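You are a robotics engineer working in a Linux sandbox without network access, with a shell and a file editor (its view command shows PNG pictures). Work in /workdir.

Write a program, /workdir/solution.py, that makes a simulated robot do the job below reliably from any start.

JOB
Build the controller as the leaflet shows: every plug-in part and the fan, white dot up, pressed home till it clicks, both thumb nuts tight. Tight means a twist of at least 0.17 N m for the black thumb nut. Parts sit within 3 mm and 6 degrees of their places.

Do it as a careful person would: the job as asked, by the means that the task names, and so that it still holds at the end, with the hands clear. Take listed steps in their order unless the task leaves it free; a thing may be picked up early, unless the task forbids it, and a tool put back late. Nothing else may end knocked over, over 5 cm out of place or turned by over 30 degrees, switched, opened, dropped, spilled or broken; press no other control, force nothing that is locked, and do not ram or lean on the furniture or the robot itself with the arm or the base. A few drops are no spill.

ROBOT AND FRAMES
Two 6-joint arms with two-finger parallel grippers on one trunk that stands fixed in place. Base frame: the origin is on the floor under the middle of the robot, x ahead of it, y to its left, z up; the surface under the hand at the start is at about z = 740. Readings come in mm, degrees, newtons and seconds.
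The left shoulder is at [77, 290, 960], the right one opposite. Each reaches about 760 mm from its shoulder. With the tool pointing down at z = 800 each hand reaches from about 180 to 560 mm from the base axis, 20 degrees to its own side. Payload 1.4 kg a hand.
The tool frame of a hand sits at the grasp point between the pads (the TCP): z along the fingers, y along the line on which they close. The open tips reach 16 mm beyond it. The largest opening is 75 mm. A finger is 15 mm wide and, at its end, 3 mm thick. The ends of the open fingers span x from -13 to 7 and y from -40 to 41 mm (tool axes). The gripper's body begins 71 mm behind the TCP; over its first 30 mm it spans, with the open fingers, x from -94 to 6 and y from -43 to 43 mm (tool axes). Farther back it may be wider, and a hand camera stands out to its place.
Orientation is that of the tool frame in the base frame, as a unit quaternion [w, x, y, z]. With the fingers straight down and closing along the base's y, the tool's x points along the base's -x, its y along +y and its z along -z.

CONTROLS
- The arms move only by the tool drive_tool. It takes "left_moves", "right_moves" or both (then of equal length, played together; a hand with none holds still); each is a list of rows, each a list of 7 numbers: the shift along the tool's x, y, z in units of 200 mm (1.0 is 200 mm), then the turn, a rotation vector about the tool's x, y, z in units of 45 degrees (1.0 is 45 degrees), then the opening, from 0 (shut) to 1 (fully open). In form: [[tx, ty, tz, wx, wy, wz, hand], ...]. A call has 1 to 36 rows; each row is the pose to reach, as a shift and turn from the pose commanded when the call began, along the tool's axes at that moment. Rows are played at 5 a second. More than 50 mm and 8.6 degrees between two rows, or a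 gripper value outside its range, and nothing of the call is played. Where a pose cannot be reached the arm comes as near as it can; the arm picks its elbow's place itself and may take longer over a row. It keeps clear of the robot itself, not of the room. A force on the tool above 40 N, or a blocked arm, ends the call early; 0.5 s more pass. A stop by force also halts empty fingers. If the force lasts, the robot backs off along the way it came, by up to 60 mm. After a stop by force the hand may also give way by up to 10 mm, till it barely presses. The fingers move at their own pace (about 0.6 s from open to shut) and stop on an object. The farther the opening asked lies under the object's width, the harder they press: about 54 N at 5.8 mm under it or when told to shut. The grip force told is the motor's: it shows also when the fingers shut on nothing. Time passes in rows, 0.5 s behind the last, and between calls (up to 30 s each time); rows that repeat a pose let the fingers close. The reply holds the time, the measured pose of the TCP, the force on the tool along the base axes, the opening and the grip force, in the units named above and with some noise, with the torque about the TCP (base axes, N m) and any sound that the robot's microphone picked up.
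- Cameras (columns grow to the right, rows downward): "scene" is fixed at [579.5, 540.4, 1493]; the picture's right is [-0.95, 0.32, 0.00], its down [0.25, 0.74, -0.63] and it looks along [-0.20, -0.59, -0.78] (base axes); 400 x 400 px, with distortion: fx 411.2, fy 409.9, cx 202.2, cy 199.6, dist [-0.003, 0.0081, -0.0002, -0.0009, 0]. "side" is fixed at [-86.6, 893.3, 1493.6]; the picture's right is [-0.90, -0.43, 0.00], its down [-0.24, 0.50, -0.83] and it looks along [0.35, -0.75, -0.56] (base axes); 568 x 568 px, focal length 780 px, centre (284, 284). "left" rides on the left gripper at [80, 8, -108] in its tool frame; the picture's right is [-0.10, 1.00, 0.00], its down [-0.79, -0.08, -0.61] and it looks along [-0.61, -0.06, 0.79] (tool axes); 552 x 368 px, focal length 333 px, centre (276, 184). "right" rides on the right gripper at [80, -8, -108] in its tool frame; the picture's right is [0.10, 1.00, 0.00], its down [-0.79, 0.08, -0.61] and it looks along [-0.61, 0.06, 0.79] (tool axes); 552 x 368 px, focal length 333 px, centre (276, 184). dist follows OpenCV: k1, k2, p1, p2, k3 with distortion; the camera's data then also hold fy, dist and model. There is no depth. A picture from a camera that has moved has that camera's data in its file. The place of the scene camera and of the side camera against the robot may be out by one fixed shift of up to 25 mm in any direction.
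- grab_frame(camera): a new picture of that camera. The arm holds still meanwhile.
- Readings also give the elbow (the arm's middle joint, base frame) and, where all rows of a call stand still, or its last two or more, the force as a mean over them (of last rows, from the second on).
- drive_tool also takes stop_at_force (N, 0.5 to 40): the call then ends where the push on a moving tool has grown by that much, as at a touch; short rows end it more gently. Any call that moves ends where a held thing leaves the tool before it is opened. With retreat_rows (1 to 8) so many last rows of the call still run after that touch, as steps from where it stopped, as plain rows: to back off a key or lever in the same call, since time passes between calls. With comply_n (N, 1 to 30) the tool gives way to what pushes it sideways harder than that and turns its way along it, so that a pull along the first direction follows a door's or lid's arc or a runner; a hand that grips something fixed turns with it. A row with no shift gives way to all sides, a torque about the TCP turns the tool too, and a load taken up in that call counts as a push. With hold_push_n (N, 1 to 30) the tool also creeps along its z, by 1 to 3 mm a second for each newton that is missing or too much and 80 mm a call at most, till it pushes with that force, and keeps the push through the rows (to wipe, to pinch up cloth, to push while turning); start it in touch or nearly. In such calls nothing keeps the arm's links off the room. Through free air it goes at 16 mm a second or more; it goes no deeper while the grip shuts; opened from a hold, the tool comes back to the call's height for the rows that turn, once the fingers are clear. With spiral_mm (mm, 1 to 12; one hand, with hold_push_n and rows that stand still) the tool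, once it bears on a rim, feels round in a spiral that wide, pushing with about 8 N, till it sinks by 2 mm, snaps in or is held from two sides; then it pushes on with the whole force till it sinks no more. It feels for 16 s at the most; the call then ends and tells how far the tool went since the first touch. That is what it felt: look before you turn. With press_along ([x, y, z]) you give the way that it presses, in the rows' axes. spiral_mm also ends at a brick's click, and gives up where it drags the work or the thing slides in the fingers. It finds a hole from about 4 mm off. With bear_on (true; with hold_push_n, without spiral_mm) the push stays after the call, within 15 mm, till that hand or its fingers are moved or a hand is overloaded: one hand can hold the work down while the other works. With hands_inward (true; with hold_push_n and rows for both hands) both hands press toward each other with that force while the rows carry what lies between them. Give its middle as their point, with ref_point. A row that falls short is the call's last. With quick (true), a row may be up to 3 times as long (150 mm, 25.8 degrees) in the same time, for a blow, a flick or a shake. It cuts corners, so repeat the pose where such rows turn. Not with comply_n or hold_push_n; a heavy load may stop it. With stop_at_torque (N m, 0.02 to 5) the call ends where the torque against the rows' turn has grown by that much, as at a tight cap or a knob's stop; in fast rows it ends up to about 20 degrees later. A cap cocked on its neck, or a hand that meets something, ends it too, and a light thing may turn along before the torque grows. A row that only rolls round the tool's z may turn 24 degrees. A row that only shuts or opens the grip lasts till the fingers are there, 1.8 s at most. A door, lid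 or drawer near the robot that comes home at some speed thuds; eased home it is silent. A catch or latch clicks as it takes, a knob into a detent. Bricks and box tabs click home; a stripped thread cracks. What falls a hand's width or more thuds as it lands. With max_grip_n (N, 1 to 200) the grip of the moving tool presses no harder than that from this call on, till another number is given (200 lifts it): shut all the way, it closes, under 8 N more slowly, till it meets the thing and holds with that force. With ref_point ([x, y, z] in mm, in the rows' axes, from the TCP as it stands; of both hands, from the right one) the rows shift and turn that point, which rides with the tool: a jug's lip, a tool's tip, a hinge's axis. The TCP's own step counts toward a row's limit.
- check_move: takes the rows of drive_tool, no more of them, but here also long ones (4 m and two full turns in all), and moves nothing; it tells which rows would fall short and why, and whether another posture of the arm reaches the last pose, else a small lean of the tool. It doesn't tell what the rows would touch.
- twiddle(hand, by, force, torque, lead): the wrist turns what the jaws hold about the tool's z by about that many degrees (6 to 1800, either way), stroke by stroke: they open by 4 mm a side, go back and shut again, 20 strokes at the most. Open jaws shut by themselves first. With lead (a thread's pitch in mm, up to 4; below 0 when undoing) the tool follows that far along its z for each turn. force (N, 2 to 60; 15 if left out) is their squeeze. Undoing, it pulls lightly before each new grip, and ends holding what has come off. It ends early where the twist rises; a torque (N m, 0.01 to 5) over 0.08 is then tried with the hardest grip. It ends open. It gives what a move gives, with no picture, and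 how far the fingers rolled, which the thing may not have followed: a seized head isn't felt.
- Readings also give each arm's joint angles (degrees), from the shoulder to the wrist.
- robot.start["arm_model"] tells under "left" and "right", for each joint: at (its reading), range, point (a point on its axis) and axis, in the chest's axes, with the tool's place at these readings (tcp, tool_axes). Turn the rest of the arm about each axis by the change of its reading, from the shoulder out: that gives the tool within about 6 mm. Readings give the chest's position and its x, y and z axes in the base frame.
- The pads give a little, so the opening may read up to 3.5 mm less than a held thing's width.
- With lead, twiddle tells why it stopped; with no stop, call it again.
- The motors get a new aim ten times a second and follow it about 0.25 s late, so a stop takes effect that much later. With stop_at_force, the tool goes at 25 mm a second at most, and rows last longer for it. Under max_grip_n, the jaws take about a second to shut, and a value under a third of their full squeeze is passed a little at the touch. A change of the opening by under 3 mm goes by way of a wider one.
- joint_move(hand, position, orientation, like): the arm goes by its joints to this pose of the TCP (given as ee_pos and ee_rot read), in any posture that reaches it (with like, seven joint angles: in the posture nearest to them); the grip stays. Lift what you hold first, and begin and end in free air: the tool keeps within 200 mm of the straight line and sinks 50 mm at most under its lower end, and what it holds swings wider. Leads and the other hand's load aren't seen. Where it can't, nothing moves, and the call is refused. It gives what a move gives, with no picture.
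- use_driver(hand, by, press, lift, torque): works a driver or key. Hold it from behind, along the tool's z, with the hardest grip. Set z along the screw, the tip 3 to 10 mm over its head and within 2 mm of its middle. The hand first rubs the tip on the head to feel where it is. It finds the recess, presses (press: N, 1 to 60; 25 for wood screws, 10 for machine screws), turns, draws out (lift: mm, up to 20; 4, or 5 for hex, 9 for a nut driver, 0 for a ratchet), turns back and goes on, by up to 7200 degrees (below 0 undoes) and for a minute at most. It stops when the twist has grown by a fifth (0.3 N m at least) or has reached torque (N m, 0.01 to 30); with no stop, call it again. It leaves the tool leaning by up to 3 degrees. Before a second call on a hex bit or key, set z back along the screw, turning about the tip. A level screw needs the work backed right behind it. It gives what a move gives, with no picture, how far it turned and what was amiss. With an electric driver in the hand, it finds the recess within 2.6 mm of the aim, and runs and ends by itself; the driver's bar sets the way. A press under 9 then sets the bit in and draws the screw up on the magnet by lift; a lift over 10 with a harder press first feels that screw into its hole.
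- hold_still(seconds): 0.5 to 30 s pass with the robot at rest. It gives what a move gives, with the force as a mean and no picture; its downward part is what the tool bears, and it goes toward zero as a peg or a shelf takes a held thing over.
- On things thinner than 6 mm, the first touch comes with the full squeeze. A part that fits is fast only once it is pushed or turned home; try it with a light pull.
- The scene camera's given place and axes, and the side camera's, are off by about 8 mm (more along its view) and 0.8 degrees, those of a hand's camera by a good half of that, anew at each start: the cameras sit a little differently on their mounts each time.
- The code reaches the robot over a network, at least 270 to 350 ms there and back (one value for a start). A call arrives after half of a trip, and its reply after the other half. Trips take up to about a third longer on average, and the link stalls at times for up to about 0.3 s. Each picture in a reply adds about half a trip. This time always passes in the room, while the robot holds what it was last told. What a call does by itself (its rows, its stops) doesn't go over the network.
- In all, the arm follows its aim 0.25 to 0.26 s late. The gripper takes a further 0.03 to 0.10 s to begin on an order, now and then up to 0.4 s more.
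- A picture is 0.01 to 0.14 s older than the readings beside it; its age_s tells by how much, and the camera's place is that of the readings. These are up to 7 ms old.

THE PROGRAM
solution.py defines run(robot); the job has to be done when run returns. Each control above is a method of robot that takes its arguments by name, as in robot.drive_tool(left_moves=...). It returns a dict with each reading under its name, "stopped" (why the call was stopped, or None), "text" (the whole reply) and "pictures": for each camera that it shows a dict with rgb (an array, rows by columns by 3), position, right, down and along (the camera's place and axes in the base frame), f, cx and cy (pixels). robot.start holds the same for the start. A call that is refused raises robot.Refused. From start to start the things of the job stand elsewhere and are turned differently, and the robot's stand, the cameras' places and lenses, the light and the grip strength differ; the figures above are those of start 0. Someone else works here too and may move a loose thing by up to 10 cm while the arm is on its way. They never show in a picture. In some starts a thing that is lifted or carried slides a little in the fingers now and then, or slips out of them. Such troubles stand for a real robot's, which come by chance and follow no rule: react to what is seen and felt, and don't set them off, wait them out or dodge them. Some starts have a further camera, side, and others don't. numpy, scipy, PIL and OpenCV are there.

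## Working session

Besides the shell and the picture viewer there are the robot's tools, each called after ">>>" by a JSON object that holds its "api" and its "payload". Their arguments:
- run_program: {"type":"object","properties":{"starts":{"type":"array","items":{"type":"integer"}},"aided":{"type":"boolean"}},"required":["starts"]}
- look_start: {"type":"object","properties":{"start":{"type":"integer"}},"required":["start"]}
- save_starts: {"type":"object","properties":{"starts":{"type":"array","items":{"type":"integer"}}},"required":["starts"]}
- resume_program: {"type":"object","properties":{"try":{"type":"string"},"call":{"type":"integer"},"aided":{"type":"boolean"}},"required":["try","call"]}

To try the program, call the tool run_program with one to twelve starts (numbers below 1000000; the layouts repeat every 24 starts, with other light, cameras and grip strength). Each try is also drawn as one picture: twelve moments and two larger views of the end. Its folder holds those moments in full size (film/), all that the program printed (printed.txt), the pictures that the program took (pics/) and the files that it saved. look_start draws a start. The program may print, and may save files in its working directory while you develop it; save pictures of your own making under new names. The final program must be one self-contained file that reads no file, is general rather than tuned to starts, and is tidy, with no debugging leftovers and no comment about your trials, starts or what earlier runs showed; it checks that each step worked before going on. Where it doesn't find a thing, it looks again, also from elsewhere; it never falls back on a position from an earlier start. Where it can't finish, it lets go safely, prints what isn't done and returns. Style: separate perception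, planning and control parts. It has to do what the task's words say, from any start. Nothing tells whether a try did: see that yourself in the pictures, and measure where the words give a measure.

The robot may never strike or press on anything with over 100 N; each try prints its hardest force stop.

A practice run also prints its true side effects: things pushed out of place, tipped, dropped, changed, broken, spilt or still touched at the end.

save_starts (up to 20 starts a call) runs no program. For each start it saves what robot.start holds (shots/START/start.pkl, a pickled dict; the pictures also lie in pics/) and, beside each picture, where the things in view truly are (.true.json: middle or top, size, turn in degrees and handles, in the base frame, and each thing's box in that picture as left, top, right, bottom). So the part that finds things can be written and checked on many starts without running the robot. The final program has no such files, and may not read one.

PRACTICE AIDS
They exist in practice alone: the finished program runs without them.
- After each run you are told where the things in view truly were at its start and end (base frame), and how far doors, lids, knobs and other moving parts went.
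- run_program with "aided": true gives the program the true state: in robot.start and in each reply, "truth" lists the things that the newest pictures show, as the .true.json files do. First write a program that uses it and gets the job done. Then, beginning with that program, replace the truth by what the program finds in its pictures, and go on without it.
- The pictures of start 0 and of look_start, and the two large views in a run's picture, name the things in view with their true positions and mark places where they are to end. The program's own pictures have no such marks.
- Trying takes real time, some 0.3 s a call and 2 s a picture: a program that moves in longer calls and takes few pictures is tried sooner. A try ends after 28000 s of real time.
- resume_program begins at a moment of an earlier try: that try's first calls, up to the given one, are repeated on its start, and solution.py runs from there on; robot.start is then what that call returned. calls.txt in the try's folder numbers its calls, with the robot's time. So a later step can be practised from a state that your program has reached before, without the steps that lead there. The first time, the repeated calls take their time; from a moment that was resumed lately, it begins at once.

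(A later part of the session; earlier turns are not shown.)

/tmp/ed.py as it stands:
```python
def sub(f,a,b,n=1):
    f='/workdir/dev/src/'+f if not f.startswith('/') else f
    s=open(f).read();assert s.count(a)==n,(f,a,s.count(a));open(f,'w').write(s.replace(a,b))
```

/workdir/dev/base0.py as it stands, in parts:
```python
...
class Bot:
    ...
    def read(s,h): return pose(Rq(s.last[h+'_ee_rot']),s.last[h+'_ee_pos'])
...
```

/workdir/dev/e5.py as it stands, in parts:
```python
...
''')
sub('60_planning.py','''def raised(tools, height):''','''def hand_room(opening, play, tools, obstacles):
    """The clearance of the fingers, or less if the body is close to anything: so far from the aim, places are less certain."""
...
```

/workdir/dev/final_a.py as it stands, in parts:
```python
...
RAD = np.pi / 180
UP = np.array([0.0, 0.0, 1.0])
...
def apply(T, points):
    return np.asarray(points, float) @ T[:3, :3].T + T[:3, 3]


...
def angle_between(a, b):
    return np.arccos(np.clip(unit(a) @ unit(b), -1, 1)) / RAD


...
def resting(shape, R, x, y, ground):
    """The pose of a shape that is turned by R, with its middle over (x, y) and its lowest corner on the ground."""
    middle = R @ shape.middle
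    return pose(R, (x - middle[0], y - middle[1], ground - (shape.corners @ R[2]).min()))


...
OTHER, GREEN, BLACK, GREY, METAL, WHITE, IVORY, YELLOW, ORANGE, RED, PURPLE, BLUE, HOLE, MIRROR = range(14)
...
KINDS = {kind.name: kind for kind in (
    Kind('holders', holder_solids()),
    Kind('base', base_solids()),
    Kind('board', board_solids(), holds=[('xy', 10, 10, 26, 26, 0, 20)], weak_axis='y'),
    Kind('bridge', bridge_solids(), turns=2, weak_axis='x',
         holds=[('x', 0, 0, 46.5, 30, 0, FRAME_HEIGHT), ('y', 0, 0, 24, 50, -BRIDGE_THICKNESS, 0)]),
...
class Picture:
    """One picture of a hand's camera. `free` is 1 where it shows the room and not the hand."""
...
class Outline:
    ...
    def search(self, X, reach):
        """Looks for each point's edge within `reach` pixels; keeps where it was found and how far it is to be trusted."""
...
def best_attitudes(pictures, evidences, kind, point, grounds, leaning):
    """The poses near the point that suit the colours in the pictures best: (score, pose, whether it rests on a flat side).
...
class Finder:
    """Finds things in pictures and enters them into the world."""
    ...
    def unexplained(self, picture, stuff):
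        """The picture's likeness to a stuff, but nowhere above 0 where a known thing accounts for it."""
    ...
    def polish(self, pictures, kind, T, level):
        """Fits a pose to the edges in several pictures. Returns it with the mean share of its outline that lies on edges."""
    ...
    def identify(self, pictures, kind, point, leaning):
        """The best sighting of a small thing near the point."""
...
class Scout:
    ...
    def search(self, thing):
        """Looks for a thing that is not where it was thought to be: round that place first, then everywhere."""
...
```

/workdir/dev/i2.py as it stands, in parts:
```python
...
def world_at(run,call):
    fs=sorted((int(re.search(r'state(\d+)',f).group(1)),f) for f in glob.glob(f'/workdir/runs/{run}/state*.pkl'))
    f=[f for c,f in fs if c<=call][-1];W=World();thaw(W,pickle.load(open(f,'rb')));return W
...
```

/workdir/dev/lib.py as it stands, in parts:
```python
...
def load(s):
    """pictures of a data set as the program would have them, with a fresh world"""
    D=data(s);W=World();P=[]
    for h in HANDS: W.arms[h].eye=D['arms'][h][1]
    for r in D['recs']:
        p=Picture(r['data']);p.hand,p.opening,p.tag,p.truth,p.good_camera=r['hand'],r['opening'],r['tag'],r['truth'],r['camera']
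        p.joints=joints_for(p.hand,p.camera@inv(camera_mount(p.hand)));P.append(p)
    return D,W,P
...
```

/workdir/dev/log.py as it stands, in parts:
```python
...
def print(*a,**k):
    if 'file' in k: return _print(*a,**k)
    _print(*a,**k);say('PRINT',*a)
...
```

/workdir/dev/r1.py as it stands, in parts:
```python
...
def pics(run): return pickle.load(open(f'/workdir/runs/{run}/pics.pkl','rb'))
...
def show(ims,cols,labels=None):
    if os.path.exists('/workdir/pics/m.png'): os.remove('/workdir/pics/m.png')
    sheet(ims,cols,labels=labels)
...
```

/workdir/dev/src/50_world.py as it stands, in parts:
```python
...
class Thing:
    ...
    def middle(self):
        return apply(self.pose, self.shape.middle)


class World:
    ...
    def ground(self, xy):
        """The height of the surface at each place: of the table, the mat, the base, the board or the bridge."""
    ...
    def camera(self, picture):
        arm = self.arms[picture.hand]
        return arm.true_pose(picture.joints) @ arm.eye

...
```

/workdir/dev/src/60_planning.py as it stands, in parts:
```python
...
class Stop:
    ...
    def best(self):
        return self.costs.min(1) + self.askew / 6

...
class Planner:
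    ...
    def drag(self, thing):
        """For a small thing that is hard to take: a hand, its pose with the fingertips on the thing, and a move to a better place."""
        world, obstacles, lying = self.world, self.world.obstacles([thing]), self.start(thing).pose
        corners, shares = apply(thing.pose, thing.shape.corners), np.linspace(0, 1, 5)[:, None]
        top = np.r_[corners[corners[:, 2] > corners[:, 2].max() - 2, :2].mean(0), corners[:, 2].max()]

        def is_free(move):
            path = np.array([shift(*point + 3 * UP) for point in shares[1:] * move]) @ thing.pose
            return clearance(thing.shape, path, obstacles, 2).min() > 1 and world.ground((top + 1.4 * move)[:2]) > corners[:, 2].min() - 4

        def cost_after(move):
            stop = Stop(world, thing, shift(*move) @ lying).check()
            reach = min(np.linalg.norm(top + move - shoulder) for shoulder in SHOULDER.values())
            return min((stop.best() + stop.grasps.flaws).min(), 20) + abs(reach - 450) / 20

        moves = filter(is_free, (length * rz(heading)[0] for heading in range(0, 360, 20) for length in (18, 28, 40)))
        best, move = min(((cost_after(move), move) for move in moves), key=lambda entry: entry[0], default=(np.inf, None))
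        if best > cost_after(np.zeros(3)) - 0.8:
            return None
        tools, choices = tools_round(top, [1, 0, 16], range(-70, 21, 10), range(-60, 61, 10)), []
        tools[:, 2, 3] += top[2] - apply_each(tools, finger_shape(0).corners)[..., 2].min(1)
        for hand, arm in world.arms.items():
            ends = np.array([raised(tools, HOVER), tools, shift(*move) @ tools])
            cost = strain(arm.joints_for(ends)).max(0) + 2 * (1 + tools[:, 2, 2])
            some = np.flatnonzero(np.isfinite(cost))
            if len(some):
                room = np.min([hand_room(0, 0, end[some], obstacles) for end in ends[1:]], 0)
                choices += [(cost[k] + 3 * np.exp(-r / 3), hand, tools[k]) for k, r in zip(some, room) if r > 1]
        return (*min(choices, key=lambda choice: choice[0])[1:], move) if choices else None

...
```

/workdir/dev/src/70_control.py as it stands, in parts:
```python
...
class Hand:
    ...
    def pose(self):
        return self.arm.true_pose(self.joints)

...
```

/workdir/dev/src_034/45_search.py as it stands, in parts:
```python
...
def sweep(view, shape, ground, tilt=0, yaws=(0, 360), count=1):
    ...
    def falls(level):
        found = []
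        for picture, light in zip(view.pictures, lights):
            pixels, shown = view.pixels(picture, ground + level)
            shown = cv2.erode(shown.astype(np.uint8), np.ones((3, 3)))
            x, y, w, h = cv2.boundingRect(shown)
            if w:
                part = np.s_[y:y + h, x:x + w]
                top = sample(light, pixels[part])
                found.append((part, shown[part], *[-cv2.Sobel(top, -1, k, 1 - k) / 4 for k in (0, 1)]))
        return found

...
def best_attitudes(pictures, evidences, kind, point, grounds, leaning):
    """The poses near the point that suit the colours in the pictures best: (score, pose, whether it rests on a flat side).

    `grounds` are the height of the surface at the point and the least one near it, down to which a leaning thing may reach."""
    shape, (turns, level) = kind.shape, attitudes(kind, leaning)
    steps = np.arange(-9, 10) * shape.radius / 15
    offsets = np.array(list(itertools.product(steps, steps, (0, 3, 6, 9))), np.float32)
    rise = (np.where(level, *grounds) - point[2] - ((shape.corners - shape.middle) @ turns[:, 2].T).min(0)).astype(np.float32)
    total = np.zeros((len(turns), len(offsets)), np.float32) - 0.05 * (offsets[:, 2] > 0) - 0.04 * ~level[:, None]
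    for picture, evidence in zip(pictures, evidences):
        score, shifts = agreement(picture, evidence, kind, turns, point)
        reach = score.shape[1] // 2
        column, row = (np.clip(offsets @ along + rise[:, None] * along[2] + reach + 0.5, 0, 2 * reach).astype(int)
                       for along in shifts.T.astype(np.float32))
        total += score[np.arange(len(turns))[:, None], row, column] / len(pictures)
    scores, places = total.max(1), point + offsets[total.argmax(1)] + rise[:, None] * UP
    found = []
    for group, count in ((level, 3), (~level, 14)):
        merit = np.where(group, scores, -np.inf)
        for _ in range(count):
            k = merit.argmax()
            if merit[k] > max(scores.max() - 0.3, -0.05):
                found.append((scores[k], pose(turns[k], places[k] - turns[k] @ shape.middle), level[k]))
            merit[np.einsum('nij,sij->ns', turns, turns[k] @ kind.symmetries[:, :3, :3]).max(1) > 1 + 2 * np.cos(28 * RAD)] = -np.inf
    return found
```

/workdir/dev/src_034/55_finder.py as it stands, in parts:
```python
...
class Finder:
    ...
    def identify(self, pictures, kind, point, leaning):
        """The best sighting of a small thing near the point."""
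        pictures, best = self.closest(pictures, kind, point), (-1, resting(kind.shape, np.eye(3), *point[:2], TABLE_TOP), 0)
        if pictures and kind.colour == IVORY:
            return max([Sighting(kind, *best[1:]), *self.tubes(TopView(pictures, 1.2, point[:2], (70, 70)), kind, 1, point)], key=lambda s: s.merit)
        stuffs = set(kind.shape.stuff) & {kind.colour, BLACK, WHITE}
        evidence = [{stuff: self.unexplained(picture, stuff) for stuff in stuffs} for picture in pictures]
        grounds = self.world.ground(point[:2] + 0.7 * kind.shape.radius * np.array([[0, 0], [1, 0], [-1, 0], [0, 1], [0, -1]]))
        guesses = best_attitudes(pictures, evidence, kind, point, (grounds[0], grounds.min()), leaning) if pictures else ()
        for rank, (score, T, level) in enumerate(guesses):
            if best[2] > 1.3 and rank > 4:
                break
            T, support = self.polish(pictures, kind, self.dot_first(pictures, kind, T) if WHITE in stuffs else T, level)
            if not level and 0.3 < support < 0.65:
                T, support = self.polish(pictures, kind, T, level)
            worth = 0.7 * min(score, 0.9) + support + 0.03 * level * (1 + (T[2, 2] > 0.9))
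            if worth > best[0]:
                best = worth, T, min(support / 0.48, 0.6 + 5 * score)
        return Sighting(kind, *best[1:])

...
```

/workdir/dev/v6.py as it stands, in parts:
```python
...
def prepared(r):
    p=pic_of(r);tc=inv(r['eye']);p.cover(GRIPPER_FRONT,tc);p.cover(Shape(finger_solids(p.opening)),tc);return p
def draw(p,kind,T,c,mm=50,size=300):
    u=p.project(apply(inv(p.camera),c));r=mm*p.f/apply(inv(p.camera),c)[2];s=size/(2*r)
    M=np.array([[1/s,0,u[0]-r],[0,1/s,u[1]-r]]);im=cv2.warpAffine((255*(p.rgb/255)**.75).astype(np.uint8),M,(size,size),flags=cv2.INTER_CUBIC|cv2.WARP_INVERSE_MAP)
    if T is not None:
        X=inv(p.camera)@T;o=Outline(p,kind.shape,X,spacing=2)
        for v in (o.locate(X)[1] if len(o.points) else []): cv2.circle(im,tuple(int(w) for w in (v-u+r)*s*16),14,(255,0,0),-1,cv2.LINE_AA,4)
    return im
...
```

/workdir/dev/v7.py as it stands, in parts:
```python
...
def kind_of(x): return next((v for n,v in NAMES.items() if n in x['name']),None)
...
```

```bash
cd /workdir/dev; sed -n 268,345p ../runs/036_start121/log.txt | cut -c1-200
```

```text
== nut c506 t1053 cpu78
   look#98 c508 r  
   look#99 c510 r  
   identify nut [ 236. -349.  747.] -> [ 235. -348.  750.] merit 1.72 tilt 180
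  enter nut [ 235. -348.  751.] m1.72  [err [10.6  0.8  3.8] y0 t178/0]
  pick c510 right final=False w23.7 at[ 234. -356.  761.] lean35 q[-47.  38. 132.  39.  68.  39.] grasp[-7.5  0.  -2.8] open8 risk2.3 to[365.  85. 761.] tilt90
   look#100 c512 r nut91 
   close w22.6
   shut w22.6 off [ 1.2 -0.4 -0.3]  [err [10.9  0.7  4. ] y0 t178/0]
   ROUTE c521 right room 19/-5/16 [-47.  30. 132.  47.  68.  39.] [ 54.  36. 121. -27.  98.   6.]
   ! c522 F[ 1  1 -1] Tz0.0 w22.6  16 (right hand): the force on the tool passed its limit at 47 N (the readings are from after the stop) max 47 N
PRINT Trying again: a hand was stopped on its way.
   look#101 c526 r *nut68  [err [10.7 -0.1  3.3] y0 t177/3]
    push4 c529 [ 313.4 -144.5  -57. ]  F[ 0 -2  3] Tz0.03 w22.4  max 47 N
== nut c532 t1124 cpu110
   look#102 c534 r fan94 
   look#103 c536 r fan96 
   identify nut [ 235. -344.  751.] -> [ 237. -344.  753.] merit 1.30 tilt 137
  enter nut [ 237. -344.  753.] m1.30  [err [13.7 -1.5  6.3] y0 t137/0]
  pick c536 right final=False w23.7 at[ 241. -338.  766.] lean34 q[  4.  24. 138.  37. 122.  64.] grasp[10.4  0.  -3.8] open8 risk3.0 to[ 470. -397.  761.] tilt90
   ROUTE c536 right room 24/4/22 [ 10.   8. 141.  41.  99. -50.] [  6.  20. 132.  49. 121.  66.]
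   look#104 c538 r nut30 
   close w8.0
PRINT Trying again: the fingers missed the nut.
== nut c548 t1167 cpu129
   look#105 c550 r  
   look#106 c552 r fan96 
   identify nut [ 237. -344.  753.] -> [ 228. -346.  747.] merit 0.52 tilt 39
   look#107 c554 r  
   identify nut [ 178. -254.  752.] -> [ 178. -254.  747.] merit 0.00 tilt 0
  SEARCH nut
   look#108 c556 r boa82 bas94 fan97 bri69 
   look#109 c558 r bas98 boa90 
   look#110 c560 r bas92 boa95 bri67 hol97 
   look#111 c562 r  
   look#112 c564 r  
   identify nut [ 228. -346.  748.] -> [ 227. -346.  748.] merit 0.38 tilt 0
   look#113 c566 r  
   identify nut [ 227. -346.  751.] -> [ 227. -346.  747.] merit 0.00 tilt 0
   look#114 c568 r bri85 boa84 bas91 fan92 
   look#115 c570 r bri76 boa96 bas94 hol95 
   identify nut [ 367. -130.  827.] -> [ 367. -127.  827.] merit 0.42 tilt 90
   look#116 c573 l hol93 bas69 
   identify nut [472. 189. 747.] -> [472. 189. 747.] merit 0.00 tilt 0
   look#117 c575 l hol97 bas63 boa87 
   look#118 c577 l hol99 
   look#119 c579 l  
   look#120 c581 l  
   look#121 c583 l hol98 
   look#122 c585 l bas93 boa75 bri77 
   look#123 c588 r boa93 bri74 bas93 hol96 fan99 
   look#124 c590 r bri91 boa86 bas97 
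   look#125 c592 r  
   look#126 c594 r  
   look#127 c596 r fan96 
   look#128 c598 r bas98 hol96 boa87 bri80 fan97 
   look#129 c600 r  
   look#130 c602 r  
   identify nut [ 228. -345.  747.] -> [ 227. -346.  748.] merit 1.80 tilt 0
  enter nut [ 226. -346.  747.] m1.80  [err [10.4  0.4  0. ] y0 t0/0]
  search -> True
  pick c602 right final=True w23.7 at[ 226. -346.  763.] lean0 q[ -0.   7. 159.  18.  91. -85.] grasp[ 0.   0.  22.8] open8 risk2.7
   look#131 c604 r nut77 
   close w22.6
   shut w22.6 off [ 0.7  0.6 -0.3]  [err [10.8  0.1  0. ] y0 t0/0]
   look#132 c614 r *nut64 bri50 boa77 bas69 hol92  [err [11.2  1.1 -0.4] y0 t0/0]
    push4 c617 [-0.4 -0.3  6.9]  F[-2 -2  0] Tz-0.03 w22.4  max 47 N
    turn28 [-1.5 -0.2  6.6] F[ 0 -1  4] Tz0.02 w22.2  max 47 N
    turn28 [-1.9  0.1  6.3] F[0 1 3] Tz0.04 w22.2  max 47 N
    turn28 [-1.5  0.4  4.4] F[-1  0  2] Tz0.05 w22.7  max 47 N
    turn28 [-2.5 -0.8  4.8] F[-1  0  3] Tz0.03 w23.0  max 47 N
    turn28 [-2.  -0.1  4.6] F[0 1 3] Tz0.08 w23.4  max 47 N
    turn28 [-1.3  0.7  2.3] F[-2  0  0] Tz0.06 w23.7  max 47 N
    turn28 [-1.8  0.9  2.4] F[ 0  1 -1] Tz0.05 w23.8  max 47 N
    turn28 [-1.5  0.8  2.4] F[-3 -2  0] Tz0.03 w23.7  max 47 N
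    turn28 [-2.6  0.5  1.5] F[-1  0  3] Tz0.03 w22.4  max 47 N
   ! c669 F[-3 -1 -1] Tz-0.06 w22.2  27 (right hand): the torque grew by the amount asked max 47 N
    turn28 [-1.8  0.1  1.9] F[-3 -1 -1] Tz-0.06 w22.2  27 (right hand): the torque grew by the amount asked max 47 N
```

```bash
cd /workdir/dev; cat > i3.py <<'E'
from v7 import *
cases=[]
for run in sorted(glob.glob('/workdir/runs/0[23]*_start*/pics.pkl')):
    run=run[:-9];name=run.split('/')[-1]
    if not os.path.exists(run+'/log.txt') or not glob.glob(run+'/state*.pkl'): continue
    L=open(run+'/log.txt').read().splitlines();P=None
    for i,l in enumerate(L):
        m=re.match(r'\s+identify (nut) \[(.*?)\] -> .* merit (\S+) tilt (\d+)',l)
        if not m or not('look#' in L[i-1] and 'look#' in L[i-2]) or float(m[3])<1: continue
        P=P or pics(name)
        ks=[int(re.search(r'look#(\d+)',L[j])[1]) for j in (i-2,i-1)];pt=np.array(m[2].split(),float)
        tr=[x for k in ks for x in P[k]['truth'] or [] if kind_of(x)=='nut' and np.linalg.norm(np.array(x['centre'])-pt)<32]
        cases.append(dict(run=name,ks=ks,pt=pt,tilt=tr[0]['tilt'] if tr else None,said=int(m[4]),recs=[P[k] for k in ks]))
print(len(cases));pickle.dump(cases,open('/tmp/nutcases.pkl','wb'))
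def one(c):
    W=world_at(c['run'],c['recs'][1]);k=KINDS['nut'];ps=[prepared(r) for r in c['recs']];F=Finder(W);g=W.ground(c['pt'][:2])
    ev=[{BLACK:F.unexplained(p,BLACK)} for p in ps];o=[]
    for sc,T,l in best_attitudes(ps,ev,k,c['pt'],(g,g),False):
        T,s=F.polish(ps,k,T,l);o.append((round(angle_between(T[:3,2],UP)),sc,s,apply(T,k.shape.corners)[:,2].min()-W.ground(apply(T,k.shape.middle)[:2])))
    return o
import multiprocessing as mp
with mp.Pool(2) as p: R=p.map(one,cases,4)
pickle.dump([(c['run'],c['ks'],c['tilt'],c['said'],o) for c,o in zip(cases,R)],open('/tmp/nutres.pkl','wb'))
for c,o in zip(cases,R):
    w=sorted(((0.7*min(sc,.9)+s+.03*(1+(t<20)),t,z) for t,sc,s,z in o),reverse=True)
    if len(w)>1 and w[0][0]-w[1][0]<0.12 or c['said']>20 or (c['tilt'] or 0)>20: print(c['run'],c['ks'],c['tilt'],c['said'],' | '.join(f'{t}: {a:.2f} z{z:.1f}' for a,t,z in w))
E
(time timeout 560 python3 i3.py) 2>&1 | tail -90
```

```text
205
020_start0 [99, 100] 180 180 180: 1.53 z0.5 | 0: 1.39 z-2.4 | 98: 0.90 z-4.7
020_start0 [106, 107] 180 180 180: 1.58 z-0.1 | 0: 1.44 z-3.1 | 106: 0.99 z-6.3
020_start0 [110, 111] None 85 90: 0.75 z1.5 | 90: 0.73 z1.5 | 90: 0.37 z-0.0
022_start59 [155, 156] 0 180 180: 0.97 z2.2 | 92: 0.84 z-1.7 | 89: 0.80 z-1.2
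024_start62 [91, 92] 0 0 0: 1.45 z-1.3 | 180: 1.33 z1.6 | 84: 0.91 z-1.4
024_start68 [109, 110] 0 0 0: 1.25 z0.0 | 180: 1.14 z3.5 | 110: 0.87 z-2.4
026_start73 [109, 110] 0 0 85: 0.62 z0.9 | 92: 0.61 z0.2 | 78: 0.56 z1.0
029_start85 [110, 111] 180 180 180: 1.58 z-0.3 | 0: 1.40 z-2.9 | 111: 1.07 z-5.7
029_start85 [112, 113] 180 180 180: 1.59 z0.4 | 0: 1.43 z-2.4 | 112: 1.17 z-4.7
029_start85 [116, 117] 90 90 90: 1.37 z-1.0 | 99: 0.99 z-0.5 | 87: 0.83 z0.3
030_start97 [140, 141] 0 56 90: 0.57 z-0.0 | 75: 0.54 z-1.3 | 83: 0.54 z-1.1
034_start115 [98, 99] None 176 86: 0.71 z-0.9 | 76: 0.63 z-1.2 | 77: 0.61 z-1.0
034_start115 [104, 105] None 90 90: 1.41 z-1.8 | 87: 1.04 z-0.2 | 85: 0.96 z-0.7
036_start121 [98, 99] 0 180 179: 1.06 z1.8 | 83: 0.78 z-0.9 | 83: 0.77 z-0.5
036_start121 [102, 103] 0 137 85: 0.86 z-0.5 | 85: 0.84 z0.1 | 96: 0.70 z-0.5

real	0m39.901s
user	1m8.234s
sys	0m3.427s
```

```bash
cd /workdir/dev; cat > i4.py <<'E'
from v7 import *
cases=pickle.load(open('/tmp/nutcases.pkl','rb'));ims=[];k=KINDS['nut']
for key in [('036_start121',98),('036_start121',102),('034_start115',98),('022_start59',155),('030_start97',140),('026_start73',109)]:
    c=[c for c in cases if (c['run'],c['ks'][0])==key][0];W=world_at(c['run'],c['recs'][1]);ps=[prepared(r) for r in c['recs']];F=Finder(W)
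    s=F.identify(ps,k,c['pt'],True);g=W.ground(c['pt'][:2]);up=resting(k.shape,np.eye(3),*s.middle[:2],float(g))
    T,sup=F.polish(ps,k,up,True)
    print(key,c['pt'],s.middle.round(),round(s.merit,2),round(angle_between(s.pose[:3,2],UP)),'upright',apply(T,k.shape.middle).round(1),round(sup,2))
    for p in ps:
        ims.append(draw(p,k,None,s.middle,36,200))
        q=Picture(dict(rgb=np.repeat((F.unexplained(p,BLACK)[...,None]+1)*127,3,2),f=p.f,cx=p.centre[0]+.5,cy=p.centre[1]+.5,right=p.camera[:3,0],down=p.camera[:3,1],along=p.camera[:3,2],position=p.camera[:3,3]))
        ims.append(draw(q,k,None,s.middle,36,200))
show(ims,4)
E
timeout 300 python3 i4.py
```

```text
('036_start121', 98) [ 236. -349.  747.] [ 235. -349.  749.] 1.5 179 upright [ 234.2 -348.7  747.1] 0.95
('036_start121', 102) [ 235. -344.  751.] [ 237. -343.  751.] 1.34 47 upright [ 235.4 -342.6  747.7] 0.97
('034_start115', 98) [ 626. -317.  755.] [ 628. -318.  761.] 1.46 176 upright [ 627.7 -317.4  756.8] 0.81
('022_start59', 155) [ 271. -193.  746.] [ 271. -193.  747.] 1.58 1 upright [ 270.7 -193.1  746.4] 0.74
('030_start97', 140) [193. 317. 747.] [194. 319. 752.] 1.11 133 upright [194.1 317.1 748. ] 0.79
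('026_start73', 109) [ 236. -349.  747.] [ 235. -349.  749.] 1.65 1 upright [ 234.9 -349.4  748.7] 0.85
```

View /workdir/pics/m.png

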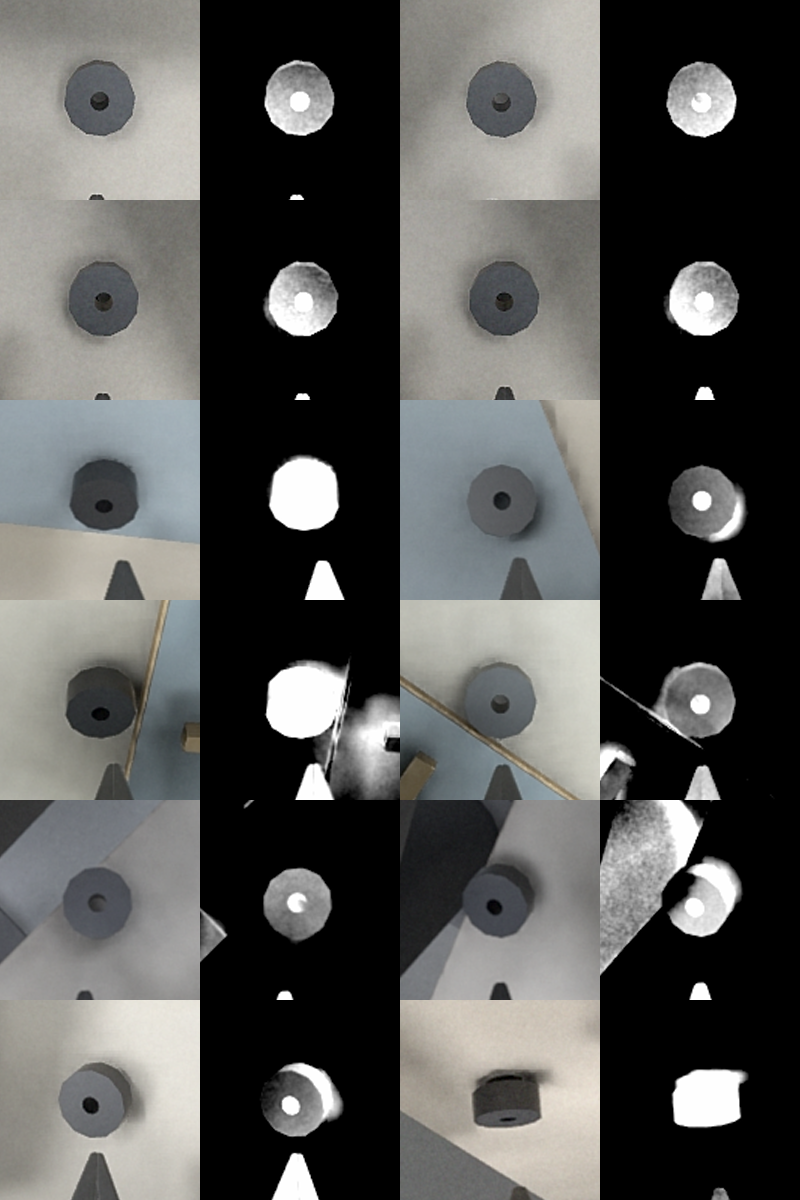

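```bash
cd /workdir/dev; python3 - <<'E'
from ed import sub
sub('45_search.py','''    found = []
    for group, count in ((level, 3), (~level, 14)):
        merit = np.where(group, scores, -np.inf)
        for _ in range(count):
            k = merit.argmax()
            if merit[k] > max(scores.max() - 0.3, -0.05):
                found.append((scores[k], pose(turns[k], places[k] - turns[k] @ shape.middle), level[k]))
            merit[np.einsum('nij,sij->ns', turns, turns[k] @ kind.symmetries[:, :3, :3]).max(1) > 1 + 2 * np.cos(28 * RAD)] = -np.inf
    return found
''','''    chosen, least = [], max(scores.max() - 0.3, -0.05)
    for group, count, needed in ((turns[:, 2, 2] > 0.999, 1, -0.05), (level, 3, least), (~level, 14, least)):
        merit = np.where(group, scores, -np.inf)
        for _ in range(count):
            k = merit.argmax()
            if merit[k] > needed and k not in chosen:
                chosen.append(k)
            merit[np.einsum('nij,sij->ns', turns, turns[k] @ kind.symmetries[:, :3, :3]).max(1) > 1 + 2 * np.cos(28 * RAD)] = -np.inf
    return [(scores[k], pose(turns[k], places[k] - turns[k] @ shape.middle), level[k]) for k in chosen]
''')
sub('45_search.py','''    """The poses near the point that suit the colours in the pictures best: (score, pose, whether it rests on a flat side).
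''','''    """The best upright pose near the point, and others that suit the colours well: (score, pose, whether it rests on a flat side).
''')
sub('55_finder.py','if best[2] > 1.3 and rank > 4:','if best[2] > 1.3 and rank > 5:')
E
timeout 200 python3 i4.py; timeout 300 python3 v7.py | tail -36
```

```text
('036_start121', 98) [ 236. -349.  747.] [ 234. -348.  747.] 1.97 0 upright [ 234.2 -348.7  747.1] 0.95
('036_start121', 102) [ 235. -344.  751.] [ 235. -343.  747.] 1.91 0 upright [ 235.4 -342.6  747.7] 0.97
('034_start115', 98) [ 626. -317.  755.] [ 628. -318.  757.] 1.69 0 upright [ 627.7 -317.4  756.8] 0.81
('022_start59', 155) [ 271. -193.  746.] [ 271. -193.  746.] 1.54 0 upright [ 270.7 -193.1  746.4] 0.74
('030_start97', 140) [193. 317. 747.] [194. 317. 748.] 1.24 0 upright [194.1 317.  748. ] 0.79
('026_start73', 109) [ 236. -349.  747.] [ 235. -349.  749.] 1.77 0 upright [ 234.9 -349.4  748.7] 0.85
   weak  22_51 21 terminal m0.35 tilt 1/0 dy0 dz-1
   weak  22_51 24 terminal m0.00 tilt 0/0 dy11 dz-0
   weak  22_51 75 terminal m0.53 tilt 0/0 dy1 dz-0
   weak  22_51 107 terminal m0.53 tilt 1/0 dy1 dz-1
   weak  22_51 131 terminal m0.51 tilt 1/0 dy1 dz-1
   miss  22_57 53 relay m0.00 tilt 0/0 dy87 dz0
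   miss  22_57 69 relay m0.55 tilt 0/0 dy85 dz2
   miss  22_57 81 relay m0.36 tilt 8/0 dy84 dz2
   WRONG 22_58 69 terminal m1.42 tilt 91/90 dy0 dz5
   weak  22_59 22 processor m0.83 tilt 1/0 dy1 dz-1
   miss  24_68 62 terminal m0.00 tilt 0/0 dy67 dz-9
   WRONG 26_74 13 processor m1.41 tilt 14/20 dy8 dz-5
   WRONG 26_75 55 driver m1.96 tilt 15/0 dy2 dz0
   WRONG 26_75 81 driver m1.90 tilt 13/0 dy0 dz0
   WRONG 26_75 107 driver m1.98 tilt 13/0 dy0 dz0
   WRONG 26_75 133 driver m1.95 tilt 14/0 dy1 dz0
   WRONG 26_75 159 driver m1.93 tilt 14/0 dy1 dz0
   WRONG 26_75 185 driver m1.98 tilt 14/0 dy0 dz0
   WRONG 26_75 211 driver m1.96 tilt 14/0 dy0 dz0
   WRONG 26_75 237 driver m1.97 tilt 14/0 dy1 dz0
   WRONG 26_75 263 driver m1.99 tilt 13/0 dy1 dz0
   WRONG 26_75 289 driver m1.95 tilt 14/0 dy0 dz0
   WRONG 26_75 315 driver m1.95 tilt 14/0 dy0 dz0
   WRONG 26_75 341 driver m1.94 tilt 14/0 dy1 dz0
   miss  26_80 53 driver m0.00 tilt 0/100 dy0 dz-1
   miss  26_80 88 driver m0.00 tilt 0/100 dy0 dz-1
   weak  26_80 95 driver m0.58 tilt 96/100 dy0 dz1
   WRONG 29_88 17 processor m1.08 tilt 1/0 dy2 dz5
   weak  29_90 113 nut m0.00 tilt 0/0 dy0 dz0
   miss  29_91 13 processor m0.95 tilt 35/24 dy5 dz2
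   miss  29_91 140 processor m0.99 tilt 22/24 dy12 dz2
good 146 weak 8 miss 8 wrong 15 time 0.83
```

```bash
cd /workdir/dev; cat > i5.py <<'E'
from r1 import *
P=pics('036_start128')
for k in list(range(30,47))+[65]:
    r=P[k];print(k,r['call'],[(x['name'][:14],np.round(x['centre']).tolist()) for x in r['truth'] or [] if re.search('mat|holder|driver',x['name']) and (np.array(x['centre'])[0]>600 or 'driver' not in x['name'])][:4],[T[:3,3].round() for n,T,h,b in r['things'] if n=='holders'])
E
timeout 100 python3 i5.py; sed -n 170,184p ../runs/036_start128/calls.txt | cut -c1-260; grep -h DRAG ../runs/03[046]*/log.txt | head -30
```

```text
30 139 [('purple driver ', [708.0, 47.0, 750.0])] [array([562., 123., 749.])]
31 141 [('purple driver ', [708.0, 47.0, 750.0])] [array([562., 123., 749.])]
32 143 [('purple driver ', [708.0, 47.0, 750.0])] [array([562., 123., 749.])]
33 146 [('purple driver ', [708.0, 47.0, 750.0])] [array([562., 123., 749.])]
34 160 [('purple driver ', [708.0, 47.0, 750.0])] [array([562., 123., 749.])]
35 167 [('purple driver ', [708.0, 47.0, 750.0])] [array([562., 123., 749.])]
36 170 [('purple driver ', [708.0, 47.0, 750.0])] [array([562., 123., 749.])]
37 172 [('purple driver ', [708.0, 47.0, 750.0])] [array([562., 123., 749.])]
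38 175 [('purple driver ', [708.0, 47.0, 750.0])] [array([562., 123., 749.])]
39 187 [('purple driver ', [663.0, 63.0, 750.0])] [array([562., 123., 749.])]
40 190 [('purple driver ', [663.0, 63.0, 750.0])] [array([562., 123., 749.])]
41 192 [('purple driver ', [663.0, 63.0, 750.0])] [array([562., 123., 749.])]
42 204 [('purple driver ', [663.0, 63.0, 750.0])] [array([562., 123., 749.])]
43 211 [('purple driver ', [663.0, 63.0, 750.0])] [array([562., 123., 749.])]
44 214 [('purple driver ', [663.0, 63.0, 750.0])] [array([562., 123., 749.])]
45 216 [('purple driver ', [663.0, 63.0, 750.0])] [array([562., 123., 749.])]
46 218 [('purple driver ', [663.0, 63.0, 750.0])] [array([562., 123., 749.])]
65 260 [('purple driver ', [663.0, 63.0, 750.0])] [array([562., 123., 749.])]
170 300.0 s grab_frame
171 301.4 s drive_tool
172 301.7 s grab_frame
173 318.4 s drive_tool
174 323.9 s drive_tool
175 324.2 s grab_frame
176 325.7 s drive_tool
177 326.7 s drive_tool
178 327.7 s drive_tool
179 328.9 s drive_tool
180 331.1 s drive_tool
181 336.2 s drive_tool
182 337.5 s drive_tool
183 338.5 s drive_tool
184 339.6 s drive_tool
  DRAG driver left [-31.  26.   0.] lean 50 [ 24.  77.  49.   7.  86. -92.]
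  DRAG processor left [ 20. -35.   0.] lean 31 [16. 57. 73. 22. 93. 77.]
  DRAG fuse left [-38.  14.   0.] lean 10 [25. 46. 90. 37. 85. 68.]
  DRAG fuse left [-38.  14.   0.] lean 10 [26. 46. 91. 37. 85. 68.]
  DRAG driver left [-38.  14.   0.] lean 53 [ 21.  76.  49.   5.  80. -80.]
```

```bash
cd /workdir/dev; python3 - <<'E'
from ed import sub
sub('60_planning.py','''        corners, shares = apply(thing.pose, thing.shape.corners), np.linspace(0, 1, 5)[:, None]
''','''        corners, shares = apply(thing.pose, thing.shape.corners), np.linspace(0.25, 1.25, 5)[:, None]
''')
sub('60_planning.py','for point in shares[1:] * move])','for point in shares * move])')
E
grep -n "shares" src/60_planning.py; cp -r src src_037; python3 build.py aid.py log.py; cat aid.py
```

```text
347:        corners, shares = apply(thing.pose, thing.shape.corners), np.linspace(0.25, 1.25, 5)[:, None]
351:            path = np.array([shift(*point + 3 * UP) for point in shares * move]) @ thing.pose
2574 lines
import pickle, time
np.set_printoptions(precision=2, suppress=True, linewidth=170)
NAMES={'fan bridge':'bridge','main board':'board','controller base':'base','thumb nut':'nut','black fan':'fan','terminal':'terminal','processor':'processor','driver':'driver','fuse':'fuse','spacer':'spacer','relay':'relay'}
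def kind_of(x): return next((v for n,v in NAMES.items() if n in x['name']),None)
def truth_world(W,T):
    for x in T:
        k=KINDS[kind_of(x)];P=flat(0,0,0,x['yaw']);P[:3,3]=np.array(x['centre'])-P[:3,:3]@k.shape.middle
        P[2,3]={'board':758.6,'base':755.8,'bridge':760}.get(k.name,740 if x['foot_top_z'][0]<744 else 749)
        W.put(Thing(k,P),P,spread(1,1,.2,.2,.2,.7))
    if W.one('board'):
        b=W.one('board').pose;P=flat(b[0,3]-40,b[1,3]+237,749,-90);W.put(Thing(KINDS['holders'],P),P,spread(2,2,.01,.01,.01,1))
def brief(r,h):
    t=[l for l in r['text'].splitlines() if not any(l.startswith(k) for k in('left_','right_','chest','clock','truth'))]
    return f"t{r['clock']:.0f} pos{np.array(r[h+'_ee_pos'])} F{np.array(r[h+'_wrist_force'])} T{np.array(r[h+'_ft_torque'])} w{r[h+'_grip_width']} g{r[h+'_finger_force']} {r['stopped']} | "+' '.join(t)[:400]
```

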